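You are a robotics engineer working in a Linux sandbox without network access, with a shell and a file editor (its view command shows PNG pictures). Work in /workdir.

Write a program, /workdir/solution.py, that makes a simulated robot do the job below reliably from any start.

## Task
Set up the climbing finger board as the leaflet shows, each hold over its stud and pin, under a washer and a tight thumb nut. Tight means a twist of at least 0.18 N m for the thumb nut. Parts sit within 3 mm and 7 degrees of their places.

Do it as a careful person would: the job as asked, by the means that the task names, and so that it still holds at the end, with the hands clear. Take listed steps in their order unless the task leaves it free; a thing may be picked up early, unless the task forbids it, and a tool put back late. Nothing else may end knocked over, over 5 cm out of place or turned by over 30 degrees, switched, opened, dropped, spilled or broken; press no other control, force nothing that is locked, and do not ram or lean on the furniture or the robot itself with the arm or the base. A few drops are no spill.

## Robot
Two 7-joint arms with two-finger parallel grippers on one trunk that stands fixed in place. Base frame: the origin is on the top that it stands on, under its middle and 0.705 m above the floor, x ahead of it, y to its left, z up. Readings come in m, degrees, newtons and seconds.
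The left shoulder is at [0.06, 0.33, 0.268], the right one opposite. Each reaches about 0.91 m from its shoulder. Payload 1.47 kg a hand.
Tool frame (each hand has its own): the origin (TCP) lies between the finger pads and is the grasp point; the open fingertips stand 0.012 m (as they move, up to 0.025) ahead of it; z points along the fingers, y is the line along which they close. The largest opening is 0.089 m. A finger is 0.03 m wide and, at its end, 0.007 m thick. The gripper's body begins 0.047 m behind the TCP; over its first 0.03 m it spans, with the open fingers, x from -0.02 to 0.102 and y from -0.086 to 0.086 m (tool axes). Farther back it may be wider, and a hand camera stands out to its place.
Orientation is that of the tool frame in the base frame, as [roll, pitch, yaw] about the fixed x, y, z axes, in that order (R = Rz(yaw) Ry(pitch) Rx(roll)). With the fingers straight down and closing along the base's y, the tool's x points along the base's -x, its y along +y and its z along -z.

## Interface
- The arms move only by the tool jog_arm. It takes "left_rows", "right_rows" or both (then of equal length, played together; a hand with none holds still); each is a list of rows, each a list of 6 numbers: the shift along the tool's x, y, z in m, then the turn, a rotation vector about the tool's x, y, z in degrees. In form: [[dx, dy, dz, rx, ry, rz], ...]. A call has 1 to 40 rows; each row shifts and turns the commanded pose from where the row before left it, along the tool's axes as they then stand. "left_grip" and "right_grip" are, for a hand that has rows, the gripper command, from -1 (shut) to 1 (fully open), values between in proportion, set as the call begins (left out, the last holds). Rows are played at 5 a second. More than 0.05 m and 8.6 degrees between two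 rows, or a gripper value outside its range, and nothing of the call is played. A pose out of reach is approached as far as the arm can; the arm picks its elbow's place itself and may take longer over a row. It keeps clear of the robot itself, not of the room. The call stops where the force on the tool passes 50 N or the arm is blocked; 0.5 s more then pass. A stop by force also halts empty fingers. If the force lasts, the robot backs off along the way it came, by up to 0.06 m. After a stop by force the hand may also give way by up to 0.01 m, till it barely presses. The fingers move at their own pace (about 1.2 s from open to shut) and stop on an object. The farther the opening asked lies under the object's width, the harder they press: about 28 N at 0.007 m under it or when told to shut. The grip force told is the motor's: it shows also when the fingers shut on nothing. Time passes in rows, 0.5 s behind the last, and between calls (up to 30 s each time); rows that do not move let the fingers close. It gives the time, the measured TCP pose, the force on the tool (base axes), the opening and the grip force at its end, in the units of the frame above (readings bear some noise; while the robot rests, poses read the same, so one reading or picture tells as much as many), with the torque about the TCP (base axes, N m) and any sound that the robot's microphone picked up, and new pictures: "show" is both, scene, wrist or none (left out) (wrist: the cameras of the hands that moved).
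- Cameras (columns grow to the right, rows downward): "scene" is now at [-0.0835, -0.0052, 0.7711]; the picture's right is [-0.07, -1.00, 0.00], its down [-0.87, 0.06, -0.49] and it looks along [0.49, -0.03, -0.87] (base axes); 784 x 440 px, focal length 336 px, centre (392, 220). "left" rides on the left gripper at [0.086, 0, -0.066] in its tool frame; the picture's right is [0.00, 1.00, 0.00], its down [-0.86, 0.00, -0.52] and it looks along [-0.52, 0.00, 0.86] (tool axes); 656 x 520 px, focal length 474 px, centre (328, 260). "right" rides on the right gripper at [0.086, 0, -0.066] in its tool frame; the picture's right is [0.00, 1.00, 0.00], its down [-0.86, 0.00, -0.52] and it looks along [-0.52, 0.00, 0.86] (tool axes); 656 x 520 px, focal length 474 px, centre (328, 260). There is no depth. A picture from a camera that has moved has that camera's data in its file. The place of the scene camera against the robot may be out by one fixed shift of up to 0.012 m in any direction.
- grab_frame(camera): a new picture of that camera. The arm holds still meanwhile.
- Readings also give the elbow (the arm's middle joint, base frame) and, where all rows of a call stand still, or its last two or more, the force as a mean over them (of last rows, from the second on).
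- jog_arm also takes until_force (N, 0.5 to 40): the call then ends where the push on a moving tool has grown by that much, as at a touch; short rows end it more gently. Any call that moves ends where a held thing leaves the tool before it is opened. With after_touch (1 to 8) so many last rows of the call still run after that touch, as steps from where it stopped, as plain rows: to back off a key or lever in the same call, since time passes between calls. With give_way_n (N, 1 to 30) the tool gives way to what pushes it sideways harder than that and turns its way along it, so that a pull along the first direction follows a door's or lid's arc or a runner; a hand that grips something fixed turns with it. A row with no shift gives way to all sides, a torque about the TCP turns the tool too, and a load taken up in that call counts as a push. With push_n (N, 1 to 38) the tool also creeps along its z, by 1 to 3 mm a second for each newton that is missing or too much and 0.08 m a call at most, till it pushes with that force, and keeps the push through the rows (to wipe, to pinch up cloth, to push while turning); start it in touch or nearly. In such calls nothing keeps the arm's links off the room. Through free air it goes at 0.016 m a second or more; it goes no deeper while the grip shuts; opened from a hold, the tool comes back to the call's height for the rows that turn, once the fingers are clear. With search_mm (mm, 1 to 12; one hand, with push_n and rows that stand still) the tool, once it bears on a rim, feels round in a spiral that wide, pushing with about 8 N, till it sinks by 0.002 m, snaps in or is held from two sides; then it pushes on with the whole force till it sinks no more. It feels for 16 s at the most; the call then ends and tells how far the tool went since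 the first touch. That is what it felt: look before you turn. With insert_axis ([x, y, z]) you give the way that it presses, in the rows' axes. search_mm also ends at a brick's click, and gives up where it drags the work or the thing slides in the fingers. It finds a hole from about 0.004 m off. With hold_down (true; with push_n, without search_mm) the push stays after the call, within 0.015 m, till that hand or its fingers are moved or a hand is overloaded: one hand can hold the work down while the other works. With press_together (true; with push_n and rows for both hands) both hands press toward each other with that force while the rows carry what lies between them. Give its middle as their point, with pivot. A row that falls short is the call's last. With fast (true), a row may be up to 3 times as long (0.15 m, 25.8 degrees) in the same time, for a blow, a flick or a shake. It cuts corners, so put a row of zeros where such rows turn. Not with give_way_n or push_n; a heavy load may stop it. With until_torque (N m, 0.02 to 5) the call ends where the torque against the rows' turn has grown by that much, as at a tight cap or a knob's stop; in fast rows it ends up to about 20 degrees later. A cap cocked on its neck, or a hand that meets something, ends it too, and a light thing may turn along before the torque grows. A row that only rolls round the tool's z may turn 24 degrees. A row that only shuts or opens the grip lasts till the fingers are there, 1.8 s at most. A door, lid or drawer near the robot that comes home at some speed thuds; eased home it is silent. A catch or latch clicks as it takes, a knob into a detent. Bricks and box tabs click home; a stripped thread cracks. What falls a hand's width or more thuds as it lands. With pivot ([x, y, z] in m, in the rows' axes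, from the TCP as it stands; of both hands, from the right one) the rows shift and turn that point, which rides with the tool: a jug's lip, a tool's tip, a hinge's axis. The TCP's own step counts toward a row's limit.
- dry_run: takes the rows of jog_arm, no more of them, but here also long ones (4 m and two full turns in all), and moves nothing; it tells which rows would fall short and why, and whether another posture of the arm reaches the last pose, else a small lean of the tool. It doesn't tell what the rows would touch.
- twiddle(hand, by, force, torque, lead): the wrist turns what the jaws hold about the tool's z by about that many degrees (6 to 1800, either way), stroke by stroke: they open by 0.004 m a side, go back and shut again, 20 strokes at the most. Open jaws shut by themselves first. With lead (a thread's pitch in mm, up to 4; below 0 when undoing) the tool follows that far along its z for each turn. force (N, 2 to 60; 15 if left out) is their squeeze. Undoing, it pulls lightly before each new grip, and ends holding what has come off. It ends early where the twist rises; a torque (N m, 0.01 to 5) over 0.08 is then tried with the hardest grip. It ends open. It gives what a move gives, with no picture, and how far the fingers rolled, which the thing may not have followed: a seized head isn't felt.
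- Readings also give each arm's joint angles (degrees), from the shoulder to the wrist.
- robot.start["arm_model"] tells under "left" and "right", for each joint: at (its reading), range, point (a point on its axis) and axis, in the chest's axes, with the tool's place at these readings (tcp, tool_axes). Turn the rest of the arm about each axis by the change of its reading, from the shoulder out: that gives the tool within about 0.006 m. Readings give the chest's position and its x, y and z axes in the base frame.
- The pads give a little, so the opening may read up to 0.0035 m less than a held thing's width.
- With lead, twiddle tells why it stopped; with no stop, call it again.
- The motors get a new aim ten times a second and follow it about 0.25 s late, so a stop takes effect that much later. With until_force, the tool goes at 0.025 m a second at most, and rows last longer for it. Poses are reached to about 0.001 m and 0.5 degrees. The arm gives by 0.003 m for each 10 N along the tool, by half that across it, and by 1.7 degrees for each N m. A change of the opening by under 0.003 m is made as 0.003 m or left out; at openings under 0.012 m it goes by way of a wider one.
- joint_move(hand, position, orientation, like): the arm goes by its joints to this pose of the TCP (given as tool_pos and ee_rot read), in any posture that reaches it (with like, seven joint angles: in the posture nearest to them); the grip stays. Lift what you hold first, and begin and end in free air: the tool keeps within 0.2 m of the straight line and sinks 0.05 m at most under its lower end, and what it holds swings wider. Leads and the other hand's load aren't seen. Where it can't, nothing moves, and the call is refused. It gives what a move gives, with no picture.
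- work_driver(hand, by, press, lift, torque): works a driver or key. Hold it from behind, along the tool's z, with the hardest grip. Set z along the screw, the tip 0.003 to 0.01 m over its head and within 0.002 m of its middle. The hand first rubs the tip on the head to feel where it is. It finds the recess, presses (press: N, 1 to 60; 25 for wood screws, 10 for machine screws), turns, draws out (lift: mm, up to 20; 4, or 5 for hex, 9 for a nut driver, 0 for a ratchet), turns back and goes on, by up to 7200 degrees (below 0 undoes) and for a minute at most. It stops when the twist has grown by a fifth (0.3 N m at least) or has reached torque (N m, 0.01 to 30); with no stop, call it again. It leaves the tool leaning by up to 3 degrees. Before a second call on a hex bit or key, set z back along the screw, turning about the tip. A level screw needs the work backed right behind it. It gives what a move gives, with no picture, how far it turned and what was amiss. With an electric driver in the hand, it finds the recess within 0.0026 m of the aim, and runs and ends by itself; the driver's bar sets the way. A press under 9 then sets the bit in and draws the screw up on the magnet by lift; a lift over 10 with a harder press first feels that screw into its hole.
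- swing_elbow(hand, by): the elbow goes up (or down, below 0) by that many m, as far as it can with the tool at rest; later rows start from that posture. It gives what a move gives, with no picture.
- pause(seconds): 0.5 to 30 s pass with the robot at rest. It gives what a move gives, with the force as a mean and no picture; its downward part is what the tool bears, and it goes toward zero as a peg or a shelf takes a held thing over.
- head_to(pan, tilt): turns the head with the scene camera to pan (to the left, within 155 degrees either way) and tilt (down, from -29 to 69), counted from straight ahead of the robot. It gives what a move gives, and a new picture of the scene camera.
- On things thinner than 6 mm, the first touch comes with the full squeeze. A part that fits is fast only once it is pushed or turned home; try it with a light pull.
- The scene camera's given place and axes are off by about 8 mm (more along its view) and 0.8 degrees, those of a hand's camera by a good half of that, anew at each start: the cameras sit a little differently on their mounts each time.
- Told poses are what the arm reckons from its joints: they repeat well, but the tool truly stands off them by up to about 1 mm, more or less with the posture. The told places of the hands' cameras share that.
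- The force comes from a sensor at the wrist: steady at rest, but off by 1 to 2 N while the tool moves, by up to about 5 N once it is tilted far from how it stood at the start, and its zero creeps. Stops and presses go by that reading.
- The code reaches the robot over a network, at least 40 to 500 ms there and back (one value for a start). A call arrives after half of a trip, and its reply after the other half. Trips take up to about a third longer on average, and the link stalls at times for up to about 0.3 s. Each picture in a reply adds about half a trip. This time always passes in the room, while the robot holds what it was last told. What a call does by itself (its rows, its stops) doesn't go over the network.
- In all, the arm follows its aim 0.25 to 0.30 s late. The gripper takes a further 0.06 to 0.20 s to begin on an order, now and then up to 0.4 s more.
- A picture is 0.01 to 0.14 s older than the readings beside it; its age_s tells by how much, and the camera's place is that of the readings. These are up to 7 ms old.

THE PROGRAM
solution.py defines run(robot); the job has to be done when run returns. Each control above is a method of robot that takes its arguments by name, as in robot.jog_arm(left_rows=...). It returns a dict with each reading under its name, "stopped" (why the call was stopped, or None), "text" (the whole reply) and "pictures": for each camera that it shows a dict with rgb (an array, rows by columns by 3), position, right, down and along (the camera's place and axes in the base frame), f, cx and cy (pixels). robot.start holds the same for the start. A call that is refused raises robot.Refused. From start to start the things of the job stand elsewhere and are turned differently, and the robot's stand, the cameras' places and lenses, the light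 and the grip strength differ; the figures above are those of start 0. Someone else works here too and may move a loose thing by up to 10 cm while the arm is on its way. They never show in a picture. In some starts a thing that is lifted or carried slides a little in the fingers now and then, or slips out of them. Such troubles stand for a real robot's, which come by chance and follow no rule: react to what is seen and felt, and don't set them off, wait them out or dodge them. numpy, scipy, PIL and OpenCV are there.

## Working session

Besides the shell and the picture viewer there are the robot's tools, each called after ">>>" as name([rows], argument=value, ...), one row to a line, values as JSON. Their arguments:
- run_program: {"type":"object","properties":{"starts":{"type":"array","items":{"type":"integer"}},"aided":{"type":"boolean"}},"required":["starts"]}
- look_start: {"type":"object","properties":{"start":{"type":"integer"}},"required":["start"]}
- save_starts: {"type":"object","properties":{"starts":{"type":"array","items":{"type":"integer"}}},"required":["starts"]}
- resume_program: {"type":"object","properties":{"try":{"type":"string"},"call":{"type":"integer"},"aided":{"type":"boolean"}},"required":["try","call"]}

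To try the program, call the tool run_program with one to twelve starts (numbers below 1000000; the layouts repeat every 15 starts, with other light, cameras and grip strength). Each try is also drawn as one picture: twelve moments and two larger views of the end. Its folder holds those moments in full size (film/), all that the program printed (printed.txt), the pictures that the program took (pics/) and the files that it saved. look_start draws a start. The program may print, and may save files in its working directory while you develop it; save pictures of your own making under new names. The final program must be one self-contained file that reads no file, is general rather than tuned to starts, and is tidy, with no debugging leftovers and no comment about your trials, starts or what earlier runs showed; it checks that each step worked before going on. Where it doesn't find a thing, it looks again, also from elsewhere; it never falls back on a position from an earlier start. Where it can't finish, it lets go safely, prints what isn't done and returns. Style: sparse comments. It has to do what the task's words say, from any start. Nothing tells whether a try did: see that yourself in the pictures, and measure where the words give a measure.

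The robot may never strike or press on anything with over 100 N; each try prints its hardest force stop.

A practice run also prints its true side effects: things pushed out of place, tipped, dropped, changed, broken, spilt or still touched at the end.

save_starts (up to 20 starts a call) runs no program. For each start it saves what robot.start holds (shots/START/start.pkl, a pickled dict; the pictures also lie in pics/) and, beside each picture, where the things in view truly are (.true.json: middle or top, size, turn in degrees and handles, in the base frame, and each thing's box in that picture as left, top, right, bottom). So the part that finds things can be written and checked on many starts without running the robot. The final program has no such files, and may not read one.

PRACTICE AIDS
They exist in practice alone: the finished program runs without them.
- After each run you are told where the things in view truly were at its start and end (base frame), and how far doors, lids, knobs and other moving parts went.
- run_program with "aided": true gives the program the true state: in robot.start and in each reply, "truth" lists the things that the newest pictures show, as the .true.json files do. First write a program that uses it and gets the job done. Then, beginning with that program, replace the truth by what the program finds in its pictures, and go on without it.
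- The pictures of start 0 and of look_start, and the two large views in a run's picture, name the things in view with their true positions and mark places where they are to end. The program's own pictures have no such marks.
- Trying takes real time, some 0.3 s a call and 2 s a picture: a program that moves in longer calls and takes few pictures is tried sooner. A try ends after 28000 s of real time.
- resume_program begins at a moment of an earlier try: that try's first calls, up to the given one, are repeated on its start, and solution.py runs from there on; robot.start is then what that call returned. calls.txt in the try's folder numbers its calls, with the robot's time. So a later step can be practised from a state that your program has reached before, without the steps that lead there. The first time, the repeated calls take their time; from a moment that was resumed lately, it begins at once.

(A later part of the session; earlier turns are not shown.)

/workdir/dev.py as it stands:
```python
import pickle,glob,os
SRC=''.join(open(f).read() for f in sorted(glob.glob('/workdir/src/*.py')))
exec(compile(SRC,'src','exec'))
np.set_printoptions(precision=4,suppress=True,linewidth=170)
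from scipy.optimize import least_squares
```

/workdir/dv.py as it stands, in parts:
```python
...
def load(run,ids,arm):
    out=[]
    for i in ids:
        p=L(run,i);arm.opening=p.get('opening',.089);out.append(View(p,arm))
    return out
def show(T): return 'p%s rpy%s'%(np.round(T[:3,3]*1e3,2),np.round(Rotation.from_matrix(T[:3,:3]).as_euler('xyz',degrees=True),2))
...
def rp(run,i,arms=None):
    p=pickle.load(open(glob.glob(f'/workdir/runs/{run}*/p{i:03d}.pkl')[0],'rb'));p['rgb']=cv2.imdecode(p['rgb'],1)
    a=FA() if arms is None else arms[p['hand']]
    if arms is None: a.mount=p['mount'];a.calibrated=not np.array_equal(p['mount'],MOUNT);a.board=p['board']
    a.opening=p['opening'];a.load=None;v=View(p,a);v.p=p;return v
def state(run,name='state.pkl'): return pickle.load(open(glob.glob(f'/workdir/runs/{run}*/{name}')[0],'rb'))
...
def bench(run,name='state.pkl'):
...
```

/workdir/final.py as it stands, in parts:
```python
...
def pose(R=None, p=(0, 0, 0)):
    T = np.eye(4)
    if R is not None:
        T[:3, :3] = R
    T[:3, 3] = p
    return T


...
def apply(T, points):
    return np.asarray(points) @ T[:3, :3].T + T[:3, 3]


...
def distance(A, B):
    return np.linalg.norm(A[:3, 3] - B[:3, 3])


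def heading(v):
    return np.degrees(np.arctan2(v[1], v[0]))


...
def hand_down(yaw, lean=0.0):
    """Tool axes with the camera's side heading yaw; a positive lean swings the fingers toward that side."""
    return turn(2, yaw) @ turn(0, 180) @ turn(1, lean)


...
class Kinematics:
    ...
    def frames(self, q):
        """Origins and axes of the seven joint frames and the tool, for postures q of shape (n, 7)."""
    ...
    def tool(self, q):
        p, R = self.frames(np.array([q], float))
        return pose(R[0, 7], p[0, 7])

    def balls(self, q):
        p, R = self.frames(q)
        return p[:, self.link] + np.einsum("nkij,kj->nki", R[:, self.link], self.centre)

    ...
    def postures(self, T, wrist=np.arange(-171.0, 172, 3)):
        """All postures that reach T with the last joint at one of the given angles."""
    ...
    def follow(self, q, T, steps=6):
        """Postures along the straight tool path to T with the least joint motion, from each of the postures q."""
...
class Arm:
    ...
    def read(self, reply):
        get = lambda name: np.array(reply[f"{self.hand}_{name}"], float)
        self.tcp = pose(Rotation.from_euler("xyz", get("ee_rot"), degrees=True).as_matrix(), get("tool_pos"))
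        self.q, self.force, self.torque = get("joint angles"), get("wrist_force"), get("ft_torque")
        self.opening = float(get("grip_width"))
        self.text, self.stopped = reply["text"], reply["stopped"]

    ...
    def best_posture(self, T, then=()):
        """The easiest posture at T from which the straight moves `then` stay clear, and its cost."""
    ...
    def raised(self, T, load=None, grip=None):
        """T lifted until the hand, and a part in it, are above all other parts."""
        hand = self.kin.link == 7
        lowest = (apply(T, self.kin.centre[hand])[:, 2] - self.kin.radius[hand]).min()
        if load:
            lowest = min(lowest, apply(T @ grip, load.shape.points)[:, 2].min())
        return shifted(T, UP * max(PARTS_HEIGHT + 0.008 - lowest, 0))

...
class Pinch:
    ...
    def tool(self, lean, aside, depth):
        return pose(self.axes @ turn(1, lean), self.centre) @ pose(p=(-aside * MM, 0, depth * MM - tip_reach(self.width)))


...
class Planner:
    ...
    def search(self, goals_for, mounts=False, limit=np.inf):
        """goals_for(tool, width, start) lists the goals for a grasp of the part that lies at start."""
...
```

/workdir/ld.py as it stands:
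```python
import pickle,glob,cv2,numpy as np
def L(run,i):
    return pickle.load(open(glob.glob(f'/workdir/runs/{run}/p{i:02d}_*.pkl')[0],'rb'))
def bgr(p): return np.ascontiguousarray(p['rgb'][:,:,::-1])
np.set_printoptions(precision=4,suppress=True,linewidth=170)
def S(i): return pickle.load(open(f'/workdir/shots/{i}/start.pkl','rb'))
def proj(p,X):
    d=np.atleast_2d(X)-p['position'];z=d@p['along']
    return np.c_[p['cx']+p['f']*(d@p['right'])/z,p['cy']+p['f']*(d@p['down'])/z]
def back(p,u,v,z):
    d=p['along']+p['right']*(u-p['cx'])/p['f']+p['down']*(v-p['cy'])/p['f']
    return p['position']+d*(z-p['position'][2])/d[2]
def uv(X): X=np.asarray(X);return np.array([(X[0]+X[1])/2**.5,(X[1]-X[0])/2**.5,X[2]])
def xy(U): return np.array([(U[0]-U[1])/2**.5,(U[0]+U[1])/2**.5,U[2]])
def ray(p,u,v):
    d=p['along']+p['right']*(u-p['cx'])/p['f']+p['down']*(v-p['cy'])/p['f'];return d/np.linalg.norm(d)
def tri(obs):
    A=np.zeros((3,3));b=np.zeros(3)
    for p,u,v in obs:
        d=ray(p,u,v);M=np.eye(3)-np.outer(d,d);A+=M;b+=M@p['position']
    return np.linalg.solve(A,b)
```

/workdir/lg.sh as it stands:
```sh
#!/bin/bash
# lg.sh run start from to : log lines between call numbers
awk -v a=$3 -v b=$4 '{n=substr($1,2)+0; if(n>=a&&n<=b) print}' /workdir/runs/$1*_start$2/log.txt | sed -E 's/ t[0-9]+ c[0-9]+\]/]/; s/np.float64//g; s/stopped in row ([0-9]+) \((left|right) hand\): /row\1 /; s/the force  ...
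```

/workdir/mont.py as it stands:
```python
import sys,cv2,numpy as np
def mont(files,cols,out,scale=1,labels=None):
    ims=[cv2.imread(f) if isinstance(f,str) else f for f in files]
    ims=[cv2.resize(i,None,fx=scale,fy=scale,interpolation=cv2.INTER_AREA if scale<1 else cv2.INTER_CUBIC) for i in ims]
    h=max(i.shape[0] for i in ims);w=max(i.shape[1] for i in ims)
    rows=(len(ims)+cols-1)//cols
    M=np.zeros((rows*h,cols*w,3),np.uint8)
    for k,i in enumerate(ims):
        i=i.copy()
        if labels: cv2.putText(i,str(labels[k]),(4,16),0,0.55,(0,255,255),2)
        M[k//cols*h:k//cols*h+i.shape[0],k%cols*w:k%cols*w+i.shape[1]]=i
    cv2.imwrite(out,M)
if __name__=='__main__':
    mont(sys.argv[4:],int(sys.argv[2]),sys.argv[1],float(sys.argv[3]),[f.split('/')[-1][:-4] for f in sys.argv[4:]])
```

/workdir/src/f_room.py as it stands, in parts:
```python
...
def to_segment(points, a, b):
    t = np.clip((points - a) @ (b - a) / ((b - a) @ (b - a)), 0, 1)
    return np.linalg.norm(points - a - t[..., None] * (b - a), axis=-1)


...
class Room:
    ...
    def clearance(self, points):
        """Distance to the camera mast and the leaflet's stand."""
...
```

View /workdir/runs/016_start21/film.png

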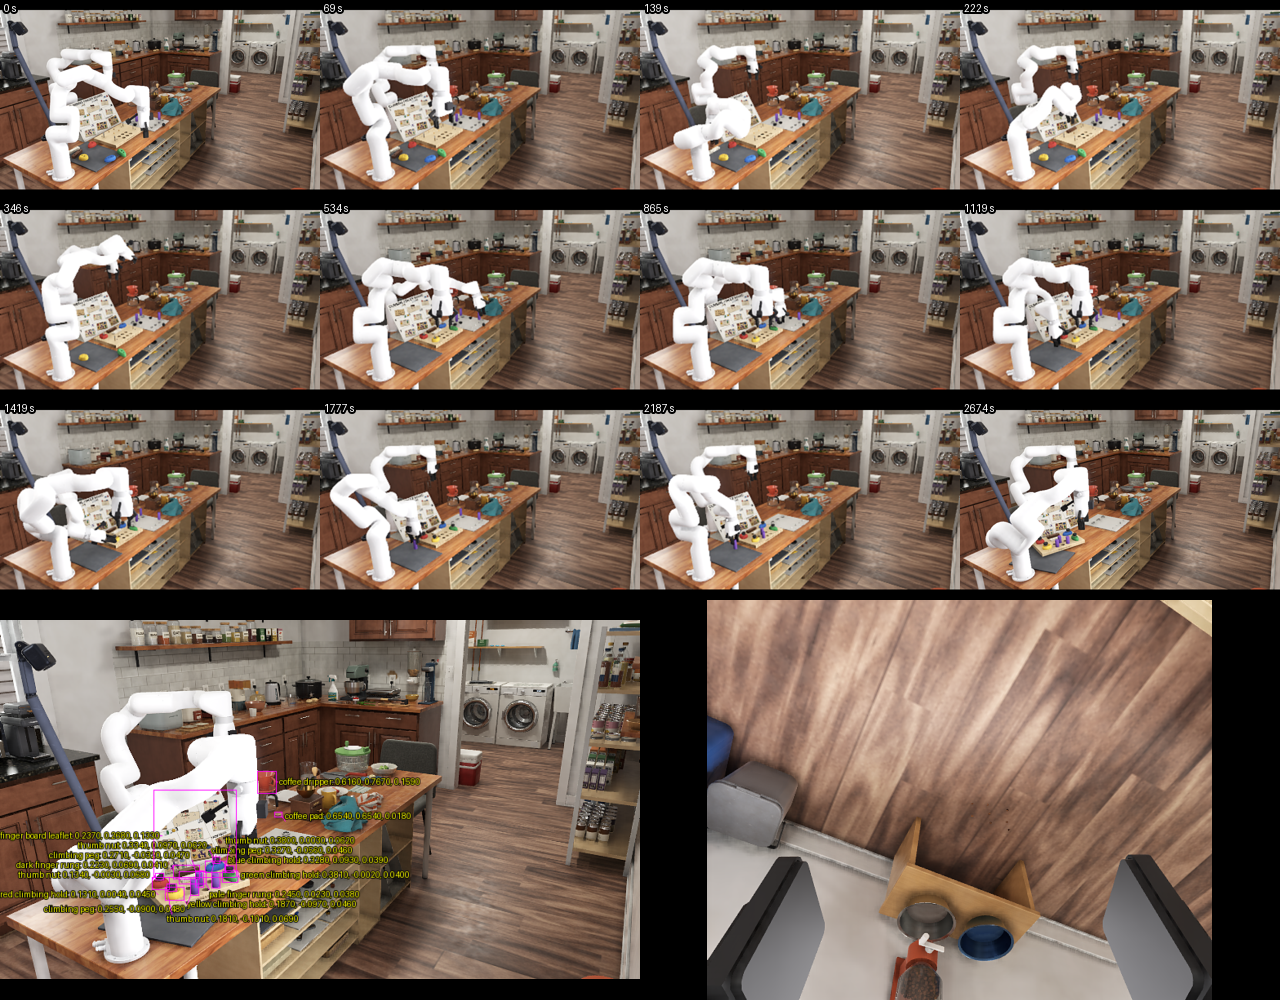

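```bash
cd /workdir && cat > t2.py <<'EOF'
from dv import *
job=bench('016_start21','state9.pkl');arm=job.arms[1];room=job.room
print('leaflet',show(room.leaflet),'centre',apply(room.leaflet,(0,.095,.133)))
for i in (85,89,93,94):
    v=rp('016_start21',i);q=v.p['q'];B=arm.kin.balls(q[None])[0];g=room.clearance(B)-arm.kin.radius;k=g.argmin()
    print(i,q,'gap %.1f'%(g[k]*1e3),'link',arm.kin.link[k],arm.kin.centre[k],'in leaflet',apply(inv(room.leaflet),B[k]),show(v.p['tcp']))
    for L_ in (2,3): m=arm.kin.link==L_;print('   ',L_,(g[m]*1e3).round(0))
for s in (15,16,17,18,19,20,22,23,24):
    d=state('016_start%d'%s,'state0.pkl');print(s,show(d['leaflet']),show(d['arms'][0][1]),show(d['arms'][1][1]))
EOF
python t2.py; ./lg.sh 016 19 528 600 230 | grep -v "in hand"; ls runs/016_start21/film
```

```text
leaflet p[306.64 202.11  -0.73] rpy[ 0.   -0.01 44.76] centre [0.2397 0.2695 0.1323]
85 [ 140.4  -46.5 -127.2   82.   -22.6   47.8  -52.4] gap 64.5 link 1 [0. 0. 0.] in leaflet [-0.0849  0.2644  0.2686] p[757.  308.7 193.4] rpy[-171.6  -24.5  -63.5]
    2 [124. 132. 145. 161.]
    3 [154. 142. 132. 124. 119. 119. 117. 118. 124. 135. 133. 140. 150. 162. 163. 159. 159. 162. 168.]
89 [ 139.7  -46.7 -126.5   82.1  -23.    48.   -52.4] gap 64.5 link 1 [0. 0. 0.] in leaflet [-0.0849  0.2644  0.2686] p[756.  309.6 194.4] rpy[-171.6  -24.6  -63.7]
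    2 [125. 133. 145. 161.]
    3 [154. 142. 132. 125. 120. 120. 117. 118. 124. 135. 133. 140. 150. 162. 163. 159. 158. 161. 167.]
93 [ 161.7  -66.  -143.1   57.8  -22.7   50.2  -41.7] gap -7.4 link 3 [0.    0.085 0.   ] in leaflet [0.2048 0.1609 0.3028] p[807.9 273.6  56.4] rpy[-179.6  -20.   -49.7]
    2 [40. 43. 55. 72.]
    3 [ 65.  44.  24.   6.  -7.  -7.   0.  20.  45.  71.  69.  78.  91. 107. 108. 121. 137. 154. 171.]
94 [ 140.2  -46.3 -127.6   82.6  -22.3   47.2  -52.6] gap 64.5 link 1 [0. 0. 0.] in leaflet [-0.0849  0.2644  0.2686] p[755.6 309.5 190.2] rpy[-171.6  -24.6  -63.4]
    2 [125. 133. 146. 161.]
    3 [154. 143. 133. 126. 121. 121. 118. 119. 125. 136. 134. 140. 150. 162. 163. 158. 157. 160. 166.]
15 p[307.57 202.44   0.78] rpy[ 0.03 -0.01 45.02] p[415.69  94.12  -0.03] rpy[-0.02 -0.02 44.96] p[415.57  93.64   0.72] rpy[-0.04 -0.02 45.04]
16 p[308.34 200.46  -0.66] rpy[ 0.01  0.   45.21] p[415.63  92.04   0.04] rpy[-0.05  0.03 45.17] p[416.81  92.8    0.61] rpy[-0.04  0.02 45.1 ]
17 p[307.62 201.81  -1.23] rpy[-0.   -0.01 45.03] p[416.55  92.31   0.12] rpy[-0.06 -0.   45.01] p[417.27  94.25   0.15] rpy[-0.08 -0.02 44.97]
18 p[306.25 201.72   0.84] rpy[ 0.    0.02 45.08] p[415.08  93.5    0.07] rpy[-0.02  0.03 45.01] p[414.72  93.1   -0.49] rpy[ 0.04 -0.02 44.74]
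19 p[306.11 201.45  -1.38] rpy[-0.01  0.   45.08] p[415.09  92.93   0.03] rpy[-0.01  0.03 45.04] p[417.57  92.88   1.42] rpy[-0.05  0.02 44.89]
20 p[306.9  200.72   1.69] rpy[ 0.03  0.   44.93] p[415.41  93.21   0.02] rpy[-0.02  0.01 44.96] p[415.72  92.02   0.51] rpy[-0.01  0.03 45.03]
22 p[306.79 201.73  -0.02] rpy[ 0.01 -0.01 45.11] p[414.93  93.34   0.07] rpy[-0.   -0.   45.06] p[415.56  92.36   0.23] rpy[ 0.   -0.02 44.99]
23 p[307.84 201.06  -0.38] rpy[-0.01  0.01 45.  ] p[415.98  92.95  -0.14] rpy[-0.03  0.   44.97] p[417.12  91.75   1.23] rpy[-0.05  0.01 44.89]
24 p[307.42 201.48   0.96] rpy[ 0.03 -0.02 45.07] p[415.8   93.28   0.22] rpy[-0.02 -0.02 45.05] p[417.26  93.18  -0.01] rpy[-0.04 -0.03 44.99]
[532 p131] look_around [ 0.38 -0.03 0.06] 3 [('thumb nut', array([377.01, -27.28, 60.1 ]))] 17
[538 p134] look_around [ 0.38 -0.03 0.06] 3 [('thumb nut', array([377.01, -27.28, 60.1 ]))] 17
[539 p134] PLAN thumb nut False left cost 12.9 p[801.7 155.6 33.5] r[-159.9 -7.9 -52.1] -> p[361.8 -178.8 38.4] r[-159.9 -65.0 -52.1] open 37
[543 p135] track thumb nut p[794.4 173.7 15.9] r[-82.8 -82.5 -145.2] sc 0.78 h 0.96 seen 1.00 moved 1.7 turn 8.4
[544 p135] left jog_arm {'until_force': 6, 'left_grip': -0.15955056179775273} | row12 the arm was blocked (upper arm on something outside); the commanded p | the left upper arm leant on something, up to 53 N hardest press of base,
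[544 p135] TROUBLE the left arm fell short: row12 the arm was blocked (upper arm on something outside)
[554 p138] look_around [0.8 0.17 0.02] 3 [('thumb nut', array([377.01, -27.28, 60.1 ]))] 17
[556 p138] PLAN thumb nut False left cost 6.4 p[802.4 168.8 35.4] r[171.0 -32.1 -43.3] -> p[262.5 -72.0 44.9] r[171.2 -29.7 -88.4] open 42
[559 p139] track thumb nut p[794.3 173.3 15.0] r[-88.9 -82.5 -138.2] sc 0.72 h 0.72 seen 1.00 moved 0.4 turn 2.3
[560 p139] left jog_arm {'until_force': 6, 'left_grip': -0.04719101123595504} | None | the left forearm leant on something, up to 22 N hardest press of base, trunk or arm so far: 52 N stops so far: 1 F [-0.6 -0.6 0.3] z69.8
[561 p140] track thumb nut p[794.5 173.2 16.4] r[-95.2 -79.9 -132.6] sc 0.76 h 0.76 seen 1.00 moved 1.3 turn 2.8
[562 p140] left jog_arm {'until_force': 6} | row14 the arm was blocked (forearm on something outside); the commanded pos | the left forearm leant on something, up to 55 N hardest press of base, trunk or arm so far: 55 N stops so f
[562 p140] TROUBLE the left arm fell short: row14 the arm was blocked (forearm on something outside)
[563 p140] left jog_arm {} | None | the left forearm leant on something, up to 19 N hardest press of base, trunk or arm so far: 55 N stops so far: 2 F [-0.4 -1.1 -0.1] z120.1
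[570 p143] look_around [0.8 0.17 0.02] 3 [('thumb nut', array([377.01, -27.28, 60.1 ]))] 17
[572 p143] PLAN thumb nut False left cost 6.6 p[801.9 168.4 35.3] r[172.0 -31.3 -44.3] -> p[262.2 -72.0 44.9] r[172.2 -29.8 -89.4] open 42
[575 p144] track thumb nut p[794.4 173.6 15.0] r[-87.3 -81.2 -140.3] sc 0.69 h 0.69 seen 1.00 moved 0.6 turn 1.4
[576 p144] left jog_arm {'until_force': 6, 'left_grip': -0.04719101123595504} | None | the left forearm leant on something, up to 12 N hardest press of base, trunk or arm so far: 55 N stops so far: 2 F [-0.4 -1. 0.3] z68.3
[577 p145] track thumb nut p[794.8 173.4 16.9] r[-95.8 -79.8 -132.5] sc 0.80 h 0.80 seen 1.00 moved 1.7 turn 2.1
[578 p145] left jog_arm {'until_force': 6} | row10 the arm was blocked (forearm on something outside); the commanded pos | the left forearm leant on something, up to 52 N hardest press of base, trunk or arm so far: 55 N stops so f
[578 p145] TROUBLE the left arm fell short: row10 the arm was blocked (forearm on something outside)
[579 p145] left jog_arm {} | None | the left forearm leant on something, up to 15 N hardest press of base, trunk or arm so far: 55 N stops so far: 3 F [-0.3 -0.8 0.1] z120.0
[586 p148] look_around [0.8 0.17 0.02] 3 [('thumb nut', array([377.01, -27.28, 60.1 ]))] 17
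[588 p148] PLAN thumb nut False left cost 6.4 p[798.7 171.0 32.7] r[174.0 -31.4 -45.0] -> p[261.6 -67.6 42.4] r[174.1 -29.9 -90.0] open 42
[591 p149] track thumb nut p[794.7 173.8 15.0] r[-91.1 -80.2 -136.6] sc 0.72 h 0.72 seen 1.00 moved 0.7 turn 1.8
[593 p150] track thumb nut p[795.0 173.4 17.3] r[-96.5 -78.1 -131.7] sc 0.78 h 0.78 seen 1.00 moved 2.2 turn 2.3
[594 p150] left jog_arm {'until_force': 6} | None | the left forearm leant on something, up to 48 N hardest press of base, trunk or arm so far: 55 N stops so far: 3 F [-0.3 -1.1 0. ] z44.0
[594 p150] TROUBLE the left arm fell short: None
[595 p150] left jog_arm {} | None | the left forearm leant on something, up to 47 N hardest press of base, trunk or arm so far: 55 N stops so far: 3 F [-0.4 -1.3 0.2] z110.9
[595 p150] RECOVER the left arm fell short: None
00_0s.png
01_69s.png
02_139s.png
03_222s.png
04_346s.png
05_534s.png
06_865s.png
07_1119s.png
08_1419s.png
09_1777s.png
10_2187s.png
11_2674s.png
```

```bash
cd /workdir && cat > t2.py <<'EOF'
from dv import *
import re
rows=[]
for s in (16,18,19,20,21,22):
    run='016_start%d'%s;job=bench(run,'state0.pkl');A={a.hand:a for a in job.arms}
    L_=open(f'runs/{run}/log.txt').read().splitlines()
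    for a,b in zip(L_,L_[1:]):
        if ' track ' in a and ' track ' in b:
            i,j=[int(re.search(r' p(\d+)',x).group(1))-1 for x in (a,b)]
            P=[pickle.load(open(f'runs/{run}/p{k:03d}.pkl','rb')) for k in (i,j)];arm=A[P[0]['hand']]
            q0,q1=P[0]['q'],P[1]['q'];pred=arm.kin.follow(q0[None],arm.kin.tool(q1),8)[0,-1]
            el=lambda q:arm.kin.frames(q[None])[0][0,3]
            g=lambda q:(job.room.clearance(arm.kin.balls(q[None])[0])-arm.kin.radius)[arm.kin.link>=2].min()*1e3
            rows.append((g(q1),f'{s} {i} {arm.hand[0]} {a.split("track ")[1][:6]} q0 {q0.round(0)} dq {(q1-pred).round(0)} elbow miss {((el(q1)-el(pred))*1e3).round(0)} gap {g(q0):.0f} -> pred {g(pred):.0f} real {g(q1):.0f}',np.linalg.norm(el(q1)-el(pred))))
rows.sort(key=lambda r:r[0])
for r in rows[:14]: print(r[1])
print(np.percentile([r[2] for r in rows],[50,75,90,100])*1e3,len(rows))
EOF
python t2.py
```

```text
18 31 r pale r q0 [  57.  -49.   36.  170.   32.   58. -161.] dq [ 1.  0. -1.  0. -1. -0.  1.] elbow miss [3. 0. 1.] gap 8 -> pred -9 real -9
22 31 r pale r q0 [ -42.   66.  115.  159.  -59.   77. -117.] dq [ 0.  0. -0. -0. -0.  0.  0.] elbow miss [ 0. -0. -1.] gap 17 -> pred -5 real -5
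21 41 r pale r q0 [ 37. -68.  58. 165.  49.  77.   7.] dq [ 25.  27. -31.   4. -33. -25.  23.] elbow miss [136.  10. 107.] gap 5 -> pred -4 real -4
16 31 r pale r q0 [ -25.   41.  104.  144.  -48.   59. -137.] dq [-0.  0.  0. -0. -0.  0.  0.] elbow miss [ 2. -0. -1.] gap 10 -> pred 1 real 1
22 90 l thumb  q0 [ 96. -45. -89. 131. -53.  64.  75.] dq [-0. -0.  0. -0. -0.  0.  0.] elbow miss [-0.  1. -1.] gap 32 -> pred 1 real 1
16 66 l washer q0 [ 168.  -55. -148.   61.  -21.   63.  -40.] dq [ -5.  -4.  10.  -1. -11.   3.   5.] elbow miss [  2.  18. -12.] gap 51 -> pred 29 real 4
21 146 l thumb  q0 [ 171.  -57. -146.   61.  -25.   52.  -23.] dq [-3. -2.  7. -1. -8.  2.  4.] elbow miss [ 2. 12. -9.] gap 42 -> pred 23 real 5
19 148 l thumb  q0 [ 170.  -54. -153.   68.    5.   41.  -47.] dq [ -7.  -4.  12.  -0. -16.   1.   8.] elbow miss [  2.  24. -13.] gap 59 -> pred 34 real 6
19 153 l thumb  q0 [ 170.  -54. -152.   70.    4.   40.  -47.] dq [ -7.  -4.  12.  -0. -17.   1.   9.] elbow miss [  2.  26. -14.] gap 61 -> pred 38 real 8
21 97 l washer q0 [ 169.  -54. -144.   73.  -78.   57.   94.] dq [-5. -3.  9. -0. -7.  5.  0.] elbow miss [  3.  17. -11.] gap 56 -> pred 31 real 8
20 78 l washer q0 [ 165.  -55. -150.   66.  -23.   46.  -12.] dq [ -4.  -3.   8.  -1. -10.   2.   5.] elbow miss [ 1. 16. -9.] gap 52 -> pred 27 real 9
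16 61 l washer q0 [ 171.  -56. -140.   61.  -34.   73.  -14.] dq [-3. -3.  7. -1. -7.  2.  2.] elbow miss [ 3. 11. -9.] gap 48 -> pred 25 real 10
18 66 l washer q0 [ 168.  -55. -146.   62.  -24.   62.  -30.] dq [-4. -2.  7. -1. -8.  2.  3.] elbow miss [ 1. 13. -9.] gap 47 -> pred 27 real 10
19 66 l washer q0 [ 167.  -55. -145.   63.  -28.   61.  -12.] dq [-4. -3.  7. -1. -8.  2.  3.] elbow miss [ 2. 13. -9.] gap 51 -> pred 28 real 11
[  1.3778   2.6735  13.6743 173.2966] 132
```

```bash
cd /workdir && cat > t2.py <<'EOF'
from dv import *
import re
D=[]
for s in range(15,25):
    run='016_start%d'%s;job=bench(run,'state0.pkl');A={a.hand:a for a in job.arms}
    L_=open(f'runs/{run}/log.txt').read().splitlines()
    for a,b in zip(L_,L_[1:]):
        if ' track ' in a and ' track ' in b:
            i,j=[int(re.search(r' p(\d+)',x).group(1))-1 for x in (a,b)]
            P=[pickle.load(open(f'runs/{run}/p{k:03d}.pkl','rb')) for k in (i,j)]
            D.append((s,i,P[0]['hand'],P[0]['q'],P[1]['q']))
pickle.dump(D,open('drift.pkl','wb'))
K={h:Kinematics(h,S(4)) for h in ('left','right')};print(K['left'].limits.T,K['right'].limits.T)
rows=[]
for s,i,h,q0,q1 in D:
    k=K[h];pred=k.follow(q0[None],k.tool(q1),8)[0,-1]
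    sl=lambda q:np.minimum(q-k.limits[:,0],k.limits[:,1]-q)
    j=np.minimum(sl(q0),sl(pred)).argmin()
    rows.append((min(sl(q0)[j],sl(pred)[j]),f'{s} {i} {h[0]} j{j+1} slack {sl(q0)[j]:.0f} pred {sl(pred)[j]:.0f} real {sl(q1)[j]:.0f} | miss {np.linalg.norm(q1-pred):.0f} dist {distance(k.tool(q0),k.tool(q1))*1e3:.0f} q2 {q0[1]:.0f} q6 {q0[5]:.0f}',np.linalg.norm(q1-pred)))
rows.sort(key=lambda r:r[0])
for r in rows[:60:2]: print(r[1])
print('---')
for r in rows[60:]:
    if r[2]>5: print(r[1])
EOF
python t2.py
```

```text
[[-175. -116. -175.   -3. -175.  -95. -175.]
 [ 175.  118.  175.  181.  175.  178.  175.]] [[-175. -116. -175.   -3. -175.  -95. -175.]
 [ 175.  118.  175.  181.  175.  178.  175.]]
16 96 l j7 slack 6 pred 1 real -1 | miss 6 dist 62 q2 -53 q6 45
20 31 r j4 slack 7 pred 2 real 2 | miss 1 dist 65 q2 -49 q6 56
15 39 r j4 slack 8 pred 3 real 3 | miss 18 dist 65 q2 54 q6 60
23 61 l j1 slack 4 pred 5 real 6 | miss 7 dist 65 q2 -56 q6 74
20 67 l j1 slack 4 pred 5 real 7 | miss 6 dist 67 q2 -56 q6 74
24 70 l j1 slack 4 pred 5 real 7 | miss 7 dist 68 q2 -56 q6 74
18 61 l j1 slack 4 pred 5 real 7 | miss 7 dist 68 q2 -56 q6 74
22 61 l j1 slack 5 pred 5 real 6 | miss 7 dist 66 q2 -56 q6 74
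17 64 l j1 slack 5 pred 5 real 7 | miss 6 dist 69 q2 -56 q6 74
22 41 r j4 slack 10 pred 5 real 5 | miss 1 dist 58 q2 -48 q6 56
18 41 r j4 slack 11 pred 7 real 7 | miss 6 dist 57 q2 49 q6 58
15 29 r j4 slack 12 pred 7 real 13 | miss 100 dist 55 q2 52 q6 67
18 66 l j1 slack 8 pred 8 real 11 | miss 12 dist 65 q2 -55 q6 62
24 50 r j4 slack 12 pred 8 real 8 | miss 0 dist 58 q2 71 q6 77
19 66 l j1 slack 8 pred 8 real 12 | miss 12 dist 65 q2 -55 q6 61
22 66 l j1 slack 9 pred 8 real 12 | miss 12 dist 67 q2 -54 q6 60
24 75 l j1 slack 9 pred 9 real 13 | miss 12 dist 70 q2 -53 q6 59
21 68 l j1 slack 10 pred 9 real 10 | miss 2 dist 69 q2 -52 q6 71
18 71 l j1 slack 10 pred 9 real 12 | miss 10 dist 62 q2 -54 q6 51
20 72 l j1 slack 9 pred 9 real 13 | miss 12 dist 66 q2 -54 q6 60
24 84 l j1 slack 10 pred 9 real 14 | miss 17 dist 63 q2 -54 q6 46
17 59 l j1 slack 10 pred 9 real 10 | miss 1 dist 62 q2 -53 q6 71
18 56 l j1 slack 11 pred 10 real 10 | miss 2 dist 68 q2 -53 q6 71
15 34 r j4 slack 14 pred 10 real 10 | miss 3 dist 60 q2 49 q6 59
17 44 r j5 slack 14 pred 10 real 10 | miss 1 dist 57 q2 -24 q6 -45
21 26 r j4 slack 17 pred 13 real 13 | miss 1 dist 56 q2 -69 q6 84
20 57 r j4 slack 18 pred 16 real 16 | miss 0 dist 58 q2 58 q6 68
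17 32 r j5 slack 19 pred 17 real 17 | miss 1 dist 65 q2 -28 q6 -47
23 71 l j1 slack 18 pred 17 real 18 | miss 1 dist 61 q2 -53 q6 36
19 71 l j1 slack 19 pred 17 real 18 | miss 2 dist 64 q2 -53 q6 35
---
```

```bash
cd /workdir && cat > t2.py <<'EOF'
from dv import *
job=bench('016_start21','state9.pkl');arm=job.arms[1];room=job.room;kin=arm.kin
def best(T,lim):
    Q=kin.postures(T,FINE_WRIST)
    if not len(Q): return -99
    Q=Q[(Q[:,0]<lim)&(np.delete(np.minimum(Q-kin.limits[:,0],kin.limits[:,1]-Q),[0,3],1).min(1)>11)]
    if not len(Q): return -99
    B=kin.balls(Q);m=kin.link<7
    return ((room.clearance(B[:,m])-kin.radius[m]).min(1)).max()*1e3
for name,p,z in (('w3',(.765,.231),.014),('w4',(.806,.272),.014),('n19',(.798,.168),.008),('n15',(.859,.284),.004),('n17',(.829,.221),.006),('n22',(.822,.214),.006)):
    b=heading(np.array(p)-kin.shoulder[:2]);print(name,'bearing %.0f'%b)
    for side in (0,180):
        out=[]
        for lean in (0,10,20,30,40,50,60):
            r=[]
            for lim in (164,174):
                r.append(max(best(pose(hand_down(b+side+dy,lean if side==0 else -lean),(*p,z))@pose(p=(0,0,-.024)),lim) for dy in (-45,-30,-15,0,15,30,45)))
            out.append('%d:%.0f/%.0f'%(lean,*r))
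        print('   side',side,'  '.join(out))
EOF
python t2.py
```

```text
w3 bearing -8
   side 0 0:-31/-1  10:17/39  20:51/51  30:57/57  40:57/57  50:56/56  60:57/57
   side 180 0:-31/-1  10:17/38  20:50/50  30:56/56  40:57/57  50:56/56  60:57/57
w4 bearing -4
   side 0 0:-99/-99  10:-29/9  20:34/40  30:49/49  40:50/50  50:49/49  60:49/49
   side 180 0:-99/-99  10:-30/3  20:30/40  30:48/48  40:50/50  50:49/49  60:49/49
n19 bearing -12
   side 0 0:-99/-99  10:-31/-5  20:-15/29  30:18/38  40:26/39  50:22/38  60:25/38
   side 180 0:-99/-99  10:-32/-5  20:-16/28  30:13/37  40:26/39  50:22/38  60:25/38
n15 bearing -3
   side 0 0:-99/-99  10:-99/-99  20:-39/-17  30:-13/18  40:7/28  50:3/22  60:1/27
   side 180 0:-99/-99  10:-99/-99  20:-40/-21  30:-17/15  40:4/28  50:3/22  60:1/27
n17 bearing -8
   side 0 0:-99/-99  10:-99/-99  20:-26/9  30:5/33  40:17/36  50:13/34  60:14/34
   side 180 0:-99/-99  10:-99/-99  20:-27/4  30:0/32  40:15/36  50:13/34  60:14/34
n22 bearing -9
   side 0 0:-99/-99  10:-99/-99  20:-24/16  30:11/35  40:21/37  50:18/36  60:19/35
   side 180 0:-99/-99  10:-99/-99  20:-24/12  30:6/34  40:19/37  50:18/36  60:19/35
```

```bash
cd /workdir && ./lg.sh 016 15 58 90 170 | grep -v "in hand"; echo ...; ./lg.sh 016 15 148 160 170; echo; ./lg.sh 016 20 130 150 170| grep -v "in hand"; for s in 15 16 17 18 19 20 21 22 23 24; do echo -n "$s:$(grep -c REFUSED runs/016_start$s/log.txt) "; done; sed -n 60,68p runs/016_start15/calls.txt
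```

```text
[59 p26] STEP 0
[60 p26] PLAN dark rung True right cost 2.6 p[96.2 -130.9 37.0] r[180.0 0.0 -134.8] -> p[360.5 149.3 53.9] r[-180.0 0.0 -135.0] open 38
[64 p26] REFUSED joint_move was refused: it found no way there; nothing moved
[65 p26] REFUSED joint_move was refused: it found no way there; nothing moved
[66 p26] REFUSED joint_move was refused: it found no way there; nothing moved
[66 p26] TROUBLE joint_move was refused: it found no way there; nothing moved
[75 p29] look_around [ 0.1 -0.13 0.02] 3 [] 17
[75 p29] PLAN dark rung True right cost 2.6 p[91.1 -136.2 38.4] r[180.0 -10.0 -135.0] -> p[355.8 144.5 55.3] r[-180.0 -10.0 -135.0] open 38
[77 p30] track dark rung p[96.2 -131.2 8.5] r[0.0 0.0 44.9] sc 0.81 h 0.94 seen 1.00 moved 0.7 turn 0.0
[79 p31] track dark rung p[96.1 -131.2 8.3] r[0.0 0.0 45.0] sc 0.46 h 0.44 seen 1.00 moved 0.3 turn 0.0
[79 p31] TROUBLE the dark rung is not where it was
[87 p34] look_around [ 0.1 -0.13 0.02] 3 [] 17
[87 p34] PLAN dark rung True right cost 1.6 p[130.8 -96.3 37.0] r[180.0 -0.0 -135.0] -> p[360.5 149.3 53.9] r[-180.0 0.0 -135.0] open 38
[89 p35] track dark rung p[131.1 -95.6 8.5] r[0.0 -0.0 45.0] sc 0.85 h 0.99 seen 1.00 moved 1.0 turn 0.1
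...
[151 p49] PLAN blue hold False right cost 8.0 p[187.9 -296.5 37.6] r[180.0 40.0 -68.5] -> p[231.7 -111.5 38.1] r[180.0 40.0 -23.5] open 62
[152 p49] REFUSED joint_move was refused: it found no way there; nothing moved
[153 p49] REFUSED joint_move was refused: it found no way there; nothing moved
[154 p49] REFUSED joint_move was refused: it found no way there; nothing moved
[154 p49] TROUBLE joint_move was refused: it found no way there; nothing moved

[130 p42] track blue hold p[181.1 -283.0 9.3] r[-0.0 -0.0 51.6] sc 0.98 h 0.97 seen 0.84 moved 0.7 turn 0.3
[132 p43] track blue hold p[181.1 -283.0 9.1] r[0.0 -0.0 51.7] sc 0.92 h 0.95 seen 0.92 moved 0.3 turn 0.1
[134 p43] closed 48.1 of 48.1 F [-0.3 0.1 0. ] p[0.6 0.5 0.8] r[-0.1 0.1 -0.3]
[136 p43] REFUSED joint_move was refused: it found no way there; nothing moved
[136 p43] REFUSED joint_move was refused: it found no way there; nothing moved
[137 p43] REFUSED joint_move was refused: it found no way there; nothing moved
[137 p43] TROUBLE joint_move was refused: it found no way there; nothing moved
[142 p44] right jog_arm {'until_force': 3} | row12 TOUCH | ~ F [-0.7 -0.5 0.6] z37.6
15:39 16:7 17:6 18:3 19:6 20:6 21:5 22:5 23:6 24:2 60 123.3 s jog_arm
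61 126.3 s joint_move
62 127.8 s joint_move
63 130.2 s joint_move
64 131.7 s joint_move
65 132.9 s joint_move
66 134.7 s joint_move
67 136.2 s joint_move
68 138.0 s joint_move
```

```bash
cd /workdir && cat > t2.py <<'EOF'
from dv import *
def pairs_(arm,q):
    kin=arm.kin;B=kin.balls(q[None])[0];r=kin.radius;l=kin.link;out={}
    for a in range(1,8):
        for b in range(a+2,8):
            if (l==a).any() and (l==b).any(): out[f'{a}-{b}']=(np.linalg.norm(B[l==a][:,None]-B[l==b][None],axis=-1)-r[l==a][:,None]-r[l==b]).min()
    for b in (3,4,5,7):
        out[f'col-{b}']=(to_segment(B[l==b],kin.shoulder*[1,1,0],kin.shoulder)-.055-r[l==b]).min()
        out[f'mast-{b}']=(arm.room.clearance(B[l==b])-r[l==b]).min()
    return ' '.join(f'{k}:{v*1e3:.0f}' for k,v in sorted(out.items(),key=lambda kv:kv[1]) if v<.05 and k not in('5-7',))
def P(p,r): return pose(Rotation.from_euler('xyz',r,degrees=True).as_matrix(),np.array(p)*MM)
job=bench('016_start15','state3.pkl');arm=job.arms[0]
T=P([187.9,-296.5,37.6],[180,40,-68.5]);q,c=arm.best_posture(arm.raised(T),[T]);print('15 blue',q,c,pairs_(arm,q))
job=bench('016_start15','state0.pkl');arm=job.arms[0];arm.other.q=rp('016_start15',40).p['q']*0+job.arms[1].q
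T=P([96.2,-130.9,37],[180,0,-134.8]);q,c=arm.best_posture(arm.raised(T),[T]);print('15 dark',q,c,pairs_(arm,q))
v=rp('016_start15',30);print('  ok',v.p['q'],pairs_(arm,v.p['q']))
# accepted postures near the body
seen=[]
for s in range(15,25):
    job=bench('016_start%d'%s,'state0.pkl');A={a.hand:a for a in job.arms}
    for f in sorted(glob.glob(f'runs/016_start{s}/p0[2-6]*.pkl')):
        p=pickle.load(open(f,'rb'));a=A[p['hand']]
        if p['hand']=='right' and p['q'][3]>152: seen.append((p['q'][3],s,f[-7:-4],p['q'].round(0),pairs_(a,p['q'])))
seen.sort(key=lambda x:-x[0])
for x in seen[:16]: print(*x[1:])
EOF
python t2.py
```

```text
15 blue [-91.1047 -72.2495  61.5025 166.8594  50.6675 118.1026 -12.0897] 4.51241112357403 1-3:-2 1-4:4 col-7:6 1-7:13 1-5:34
15 dark [   8.3774  -27.4144   55.2444  152.2289 -149.6424  -48.4592   -6.0622] 2.0139024947600133 3-5:-10 1-3:9 1-7:37 1-5:37 mast-7:45
  ok [-40.   97.8 100.  167.8 -71.8 100.4 -95.2] 1-4:-25 1-3:-17 1-5:5 mast-7:24
19 032 [  -0.  -38.   27.  180.   27.   38. -135.] 1-3:2 1-4:6 col-5:33 1-5:34 col-4:50
20 032 [  78.  -34.   14.  179.   14.   34. -155.] 1-3:9 mast-7:16 1-4:23 col-5:41 1-5:46 col-4:47
15 040 [ -66.   35.  152.  178.  -27.   36. -113.] 1-3:5 mast-7:8 1-4:10 col-4:28 col-5:36 1-5:39
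24 027 [  57.  -35.   18.  178.   17.   37. -166.] 1-3:9 1-4:24 mast-7:34 col-5:47
22 042 [ -6. -34.  31. 176.  29.  38. -29.] 1-3:7 1-4:12 1-5:47
21 042 [ 62. -34.  41. 175.  33.  38.  26.] mast-7:-4 1-3:-3 1-4:3 1-5:40
24 037 [124. -70.  -2. 174. -35.  79. 102.] 1-3:9 col-4:42 mast-7:42 1-4:43 1-5:46 col-5:47
18 042 [-134.   35.  140.  174.  -35.   39.   -1.] 1-3:1 1-4:6 col-4:42 1-5:43 col-5:47
19 031 [  -5.  -54.   25.  174.   24.   59. -136.] 1-3:9 1-4:26
20 031 [  76.  -49.   13.  174.   12.   56. -155.] 1-3:9 mast-7:32 1-4:42
18 032 [  57.  -32.   43.  174.   37.   37. -161.] mast-7:-9 1-3:-2 1-4:3 1-5:40
24 026 [  56.  -50.   16.  174.   14.   55. -166.] 1-3:9 1-4:39
24 032 [  57.  -32.   43.  174.   36.   37. -161.] mast-7:-9 1-3:-1 1-4:4 1-5:42
24 038 [150. -56.  -7. 173. -44.  86.  96.] 1-3:9 col-4:41 col-5:44 1-4:45 1-5:46
24 051 [ 138.   63. -112.  173.   65.   66.  -63.] 1-3:9 mast-3:38
15 039 [ -58.   54.  149.  173.  -29.   60. -108.] 1-3:9 mast-7:18 1-4:22
```

```bash
cd /workdir && ./lg.sh 016 23 330 400 190 | grep -v "in hand" | head -22; echo; ./lg.sh 016 24 284 310 190 | head; cat > t2.py <<'EOF'
from dv import *
ims=[];lab=[]
for s,ids in ((23,(108,109,110,111)),(24,(79,80,81,82))):
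    for i in ids:
        v=rp('016_start%d'%s,i);ims.append(v.rgb[:,:,::-1].copy());lab.append(f'{s}/{i}')
mont(ims,4,'v/a.png',.62,lab)
EOF
python t2.py
```

```text
[340 p103] look_around [ 0.54 -0.03 -0. ] 3 [] 17
[343 p103] PLAN peg False left cost 2.6 p[589.3 141.5 58.2] r[180.0 -16.2 45.9] -> p[256.3 -73.8 71.6] r[-180.0 50.0 45.9] open 39
[345 p104] track peg p[623.9 177.5 19.9] r[-33.5 61.1 -171.2] sc 0.98 h 0.98 seen 1.00 moved 0.7 turn 0.1
[347 p105] track peg p[624.0 177.6 19.9] r[-33.7 61.5 -171.4] sc 0.97 h 0.97 seen 1.00 moved 0.3 turn 0.5
[349 p105] closed 24.8 of 25.0 F [ 0. -0.5 -0.1] p[-0.3 -0.1 0.0] r[0.1 -0.1 -0.2]
[357 p106] left jog_arm {'until_force': 3} | row12 TOUCH | ~ F [-0.4 -0.2 0.9] z72.0
[370 p109] look_around [ 0.25 -0.09 0.05] 3 [] 17
[371 p109] PLAN washer True left cost 2.5 p[583.6 128.9 53.6] r[180.0 4.9 17.0] -> p[532.4 135.8 79.9] r[179.9 -10.0 30.0] open 36
[374 p110] track washer p[575.3 125.2 28.4] r[-0.0 -0.0 -15.2] sc 0.28 h 0.31 seen 1.00 moved 2.3 turn 14.9
[374 p110] TROUBLE the washer is not where it was
[380 p113] look_around [0.58 0.13 0.03] 3 [('washer', array([576.94, 126.87, 30.56]))] 17
[386 p116] look_around [0.58 0.13 0.03] 3 [('washer', array([576.94, 126.87, 30.56]))] 17
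[392 p119] look_around [0.58 0.13 0. ] 3 [('washer', array([576.94, 126.87, 30.56]))] 17
[398 p122] look_around [ 0.62 0.34 -0. ] 3 [('washer', array([576.94, 126.87, 30.56]))] 17

[288 p80] seen_at washer p[-0.4 -1.0 0.8] r[-1.1 1.9 -1.6] sc 0.79 h 0.67 seen 1.00
[288 p80] STEP 9
[288 p80] PLAN washer True left cost 4.4 p[812.7 276.2 38.1] r[-180.0 -20.0 17.8] -> p[532.9 137.7 80.2] r[180.0 -20.0 30.0] open 36
[294 p81] track washer p[810.2 274.7 9.8] r[0.0 -0.0 -12.8] sc 0.28 h 0.29 seen 1.00 moved 1.9 turn 0.6
[294 p81] TROUBLE the washer is not where it was
[300 p84] look_around [0.81 0.28 0.01] 3 [] 17
[300 p84] PLAN washer True left cost 4.4 p[806.1 271.6 41.5] r[-180.0 -20.0 -5.8] -> p[529.5 137.0 80.2] r[180.0 -20.0 0.0] open 36
[305 p85] track washer p[808.1 271.9 17.9] r[0.0 0.0 -4.6] sc 0.81 h 0.93 seen 1.00 moved 0.9 turn 1.2
[307 p86] track washer p[807.4 271.9 15.7] r[0.0 -0.0 -2.0] sc 0.73 h 0.73 seen 1.00 moved 2.3 turn 2.6
[309 p86] closed 22.0 of 22.0 F [-0.6 0.6 2.9] p[0.7 -1.4 -1.1] r[0.1 0.1 -0.2]
```

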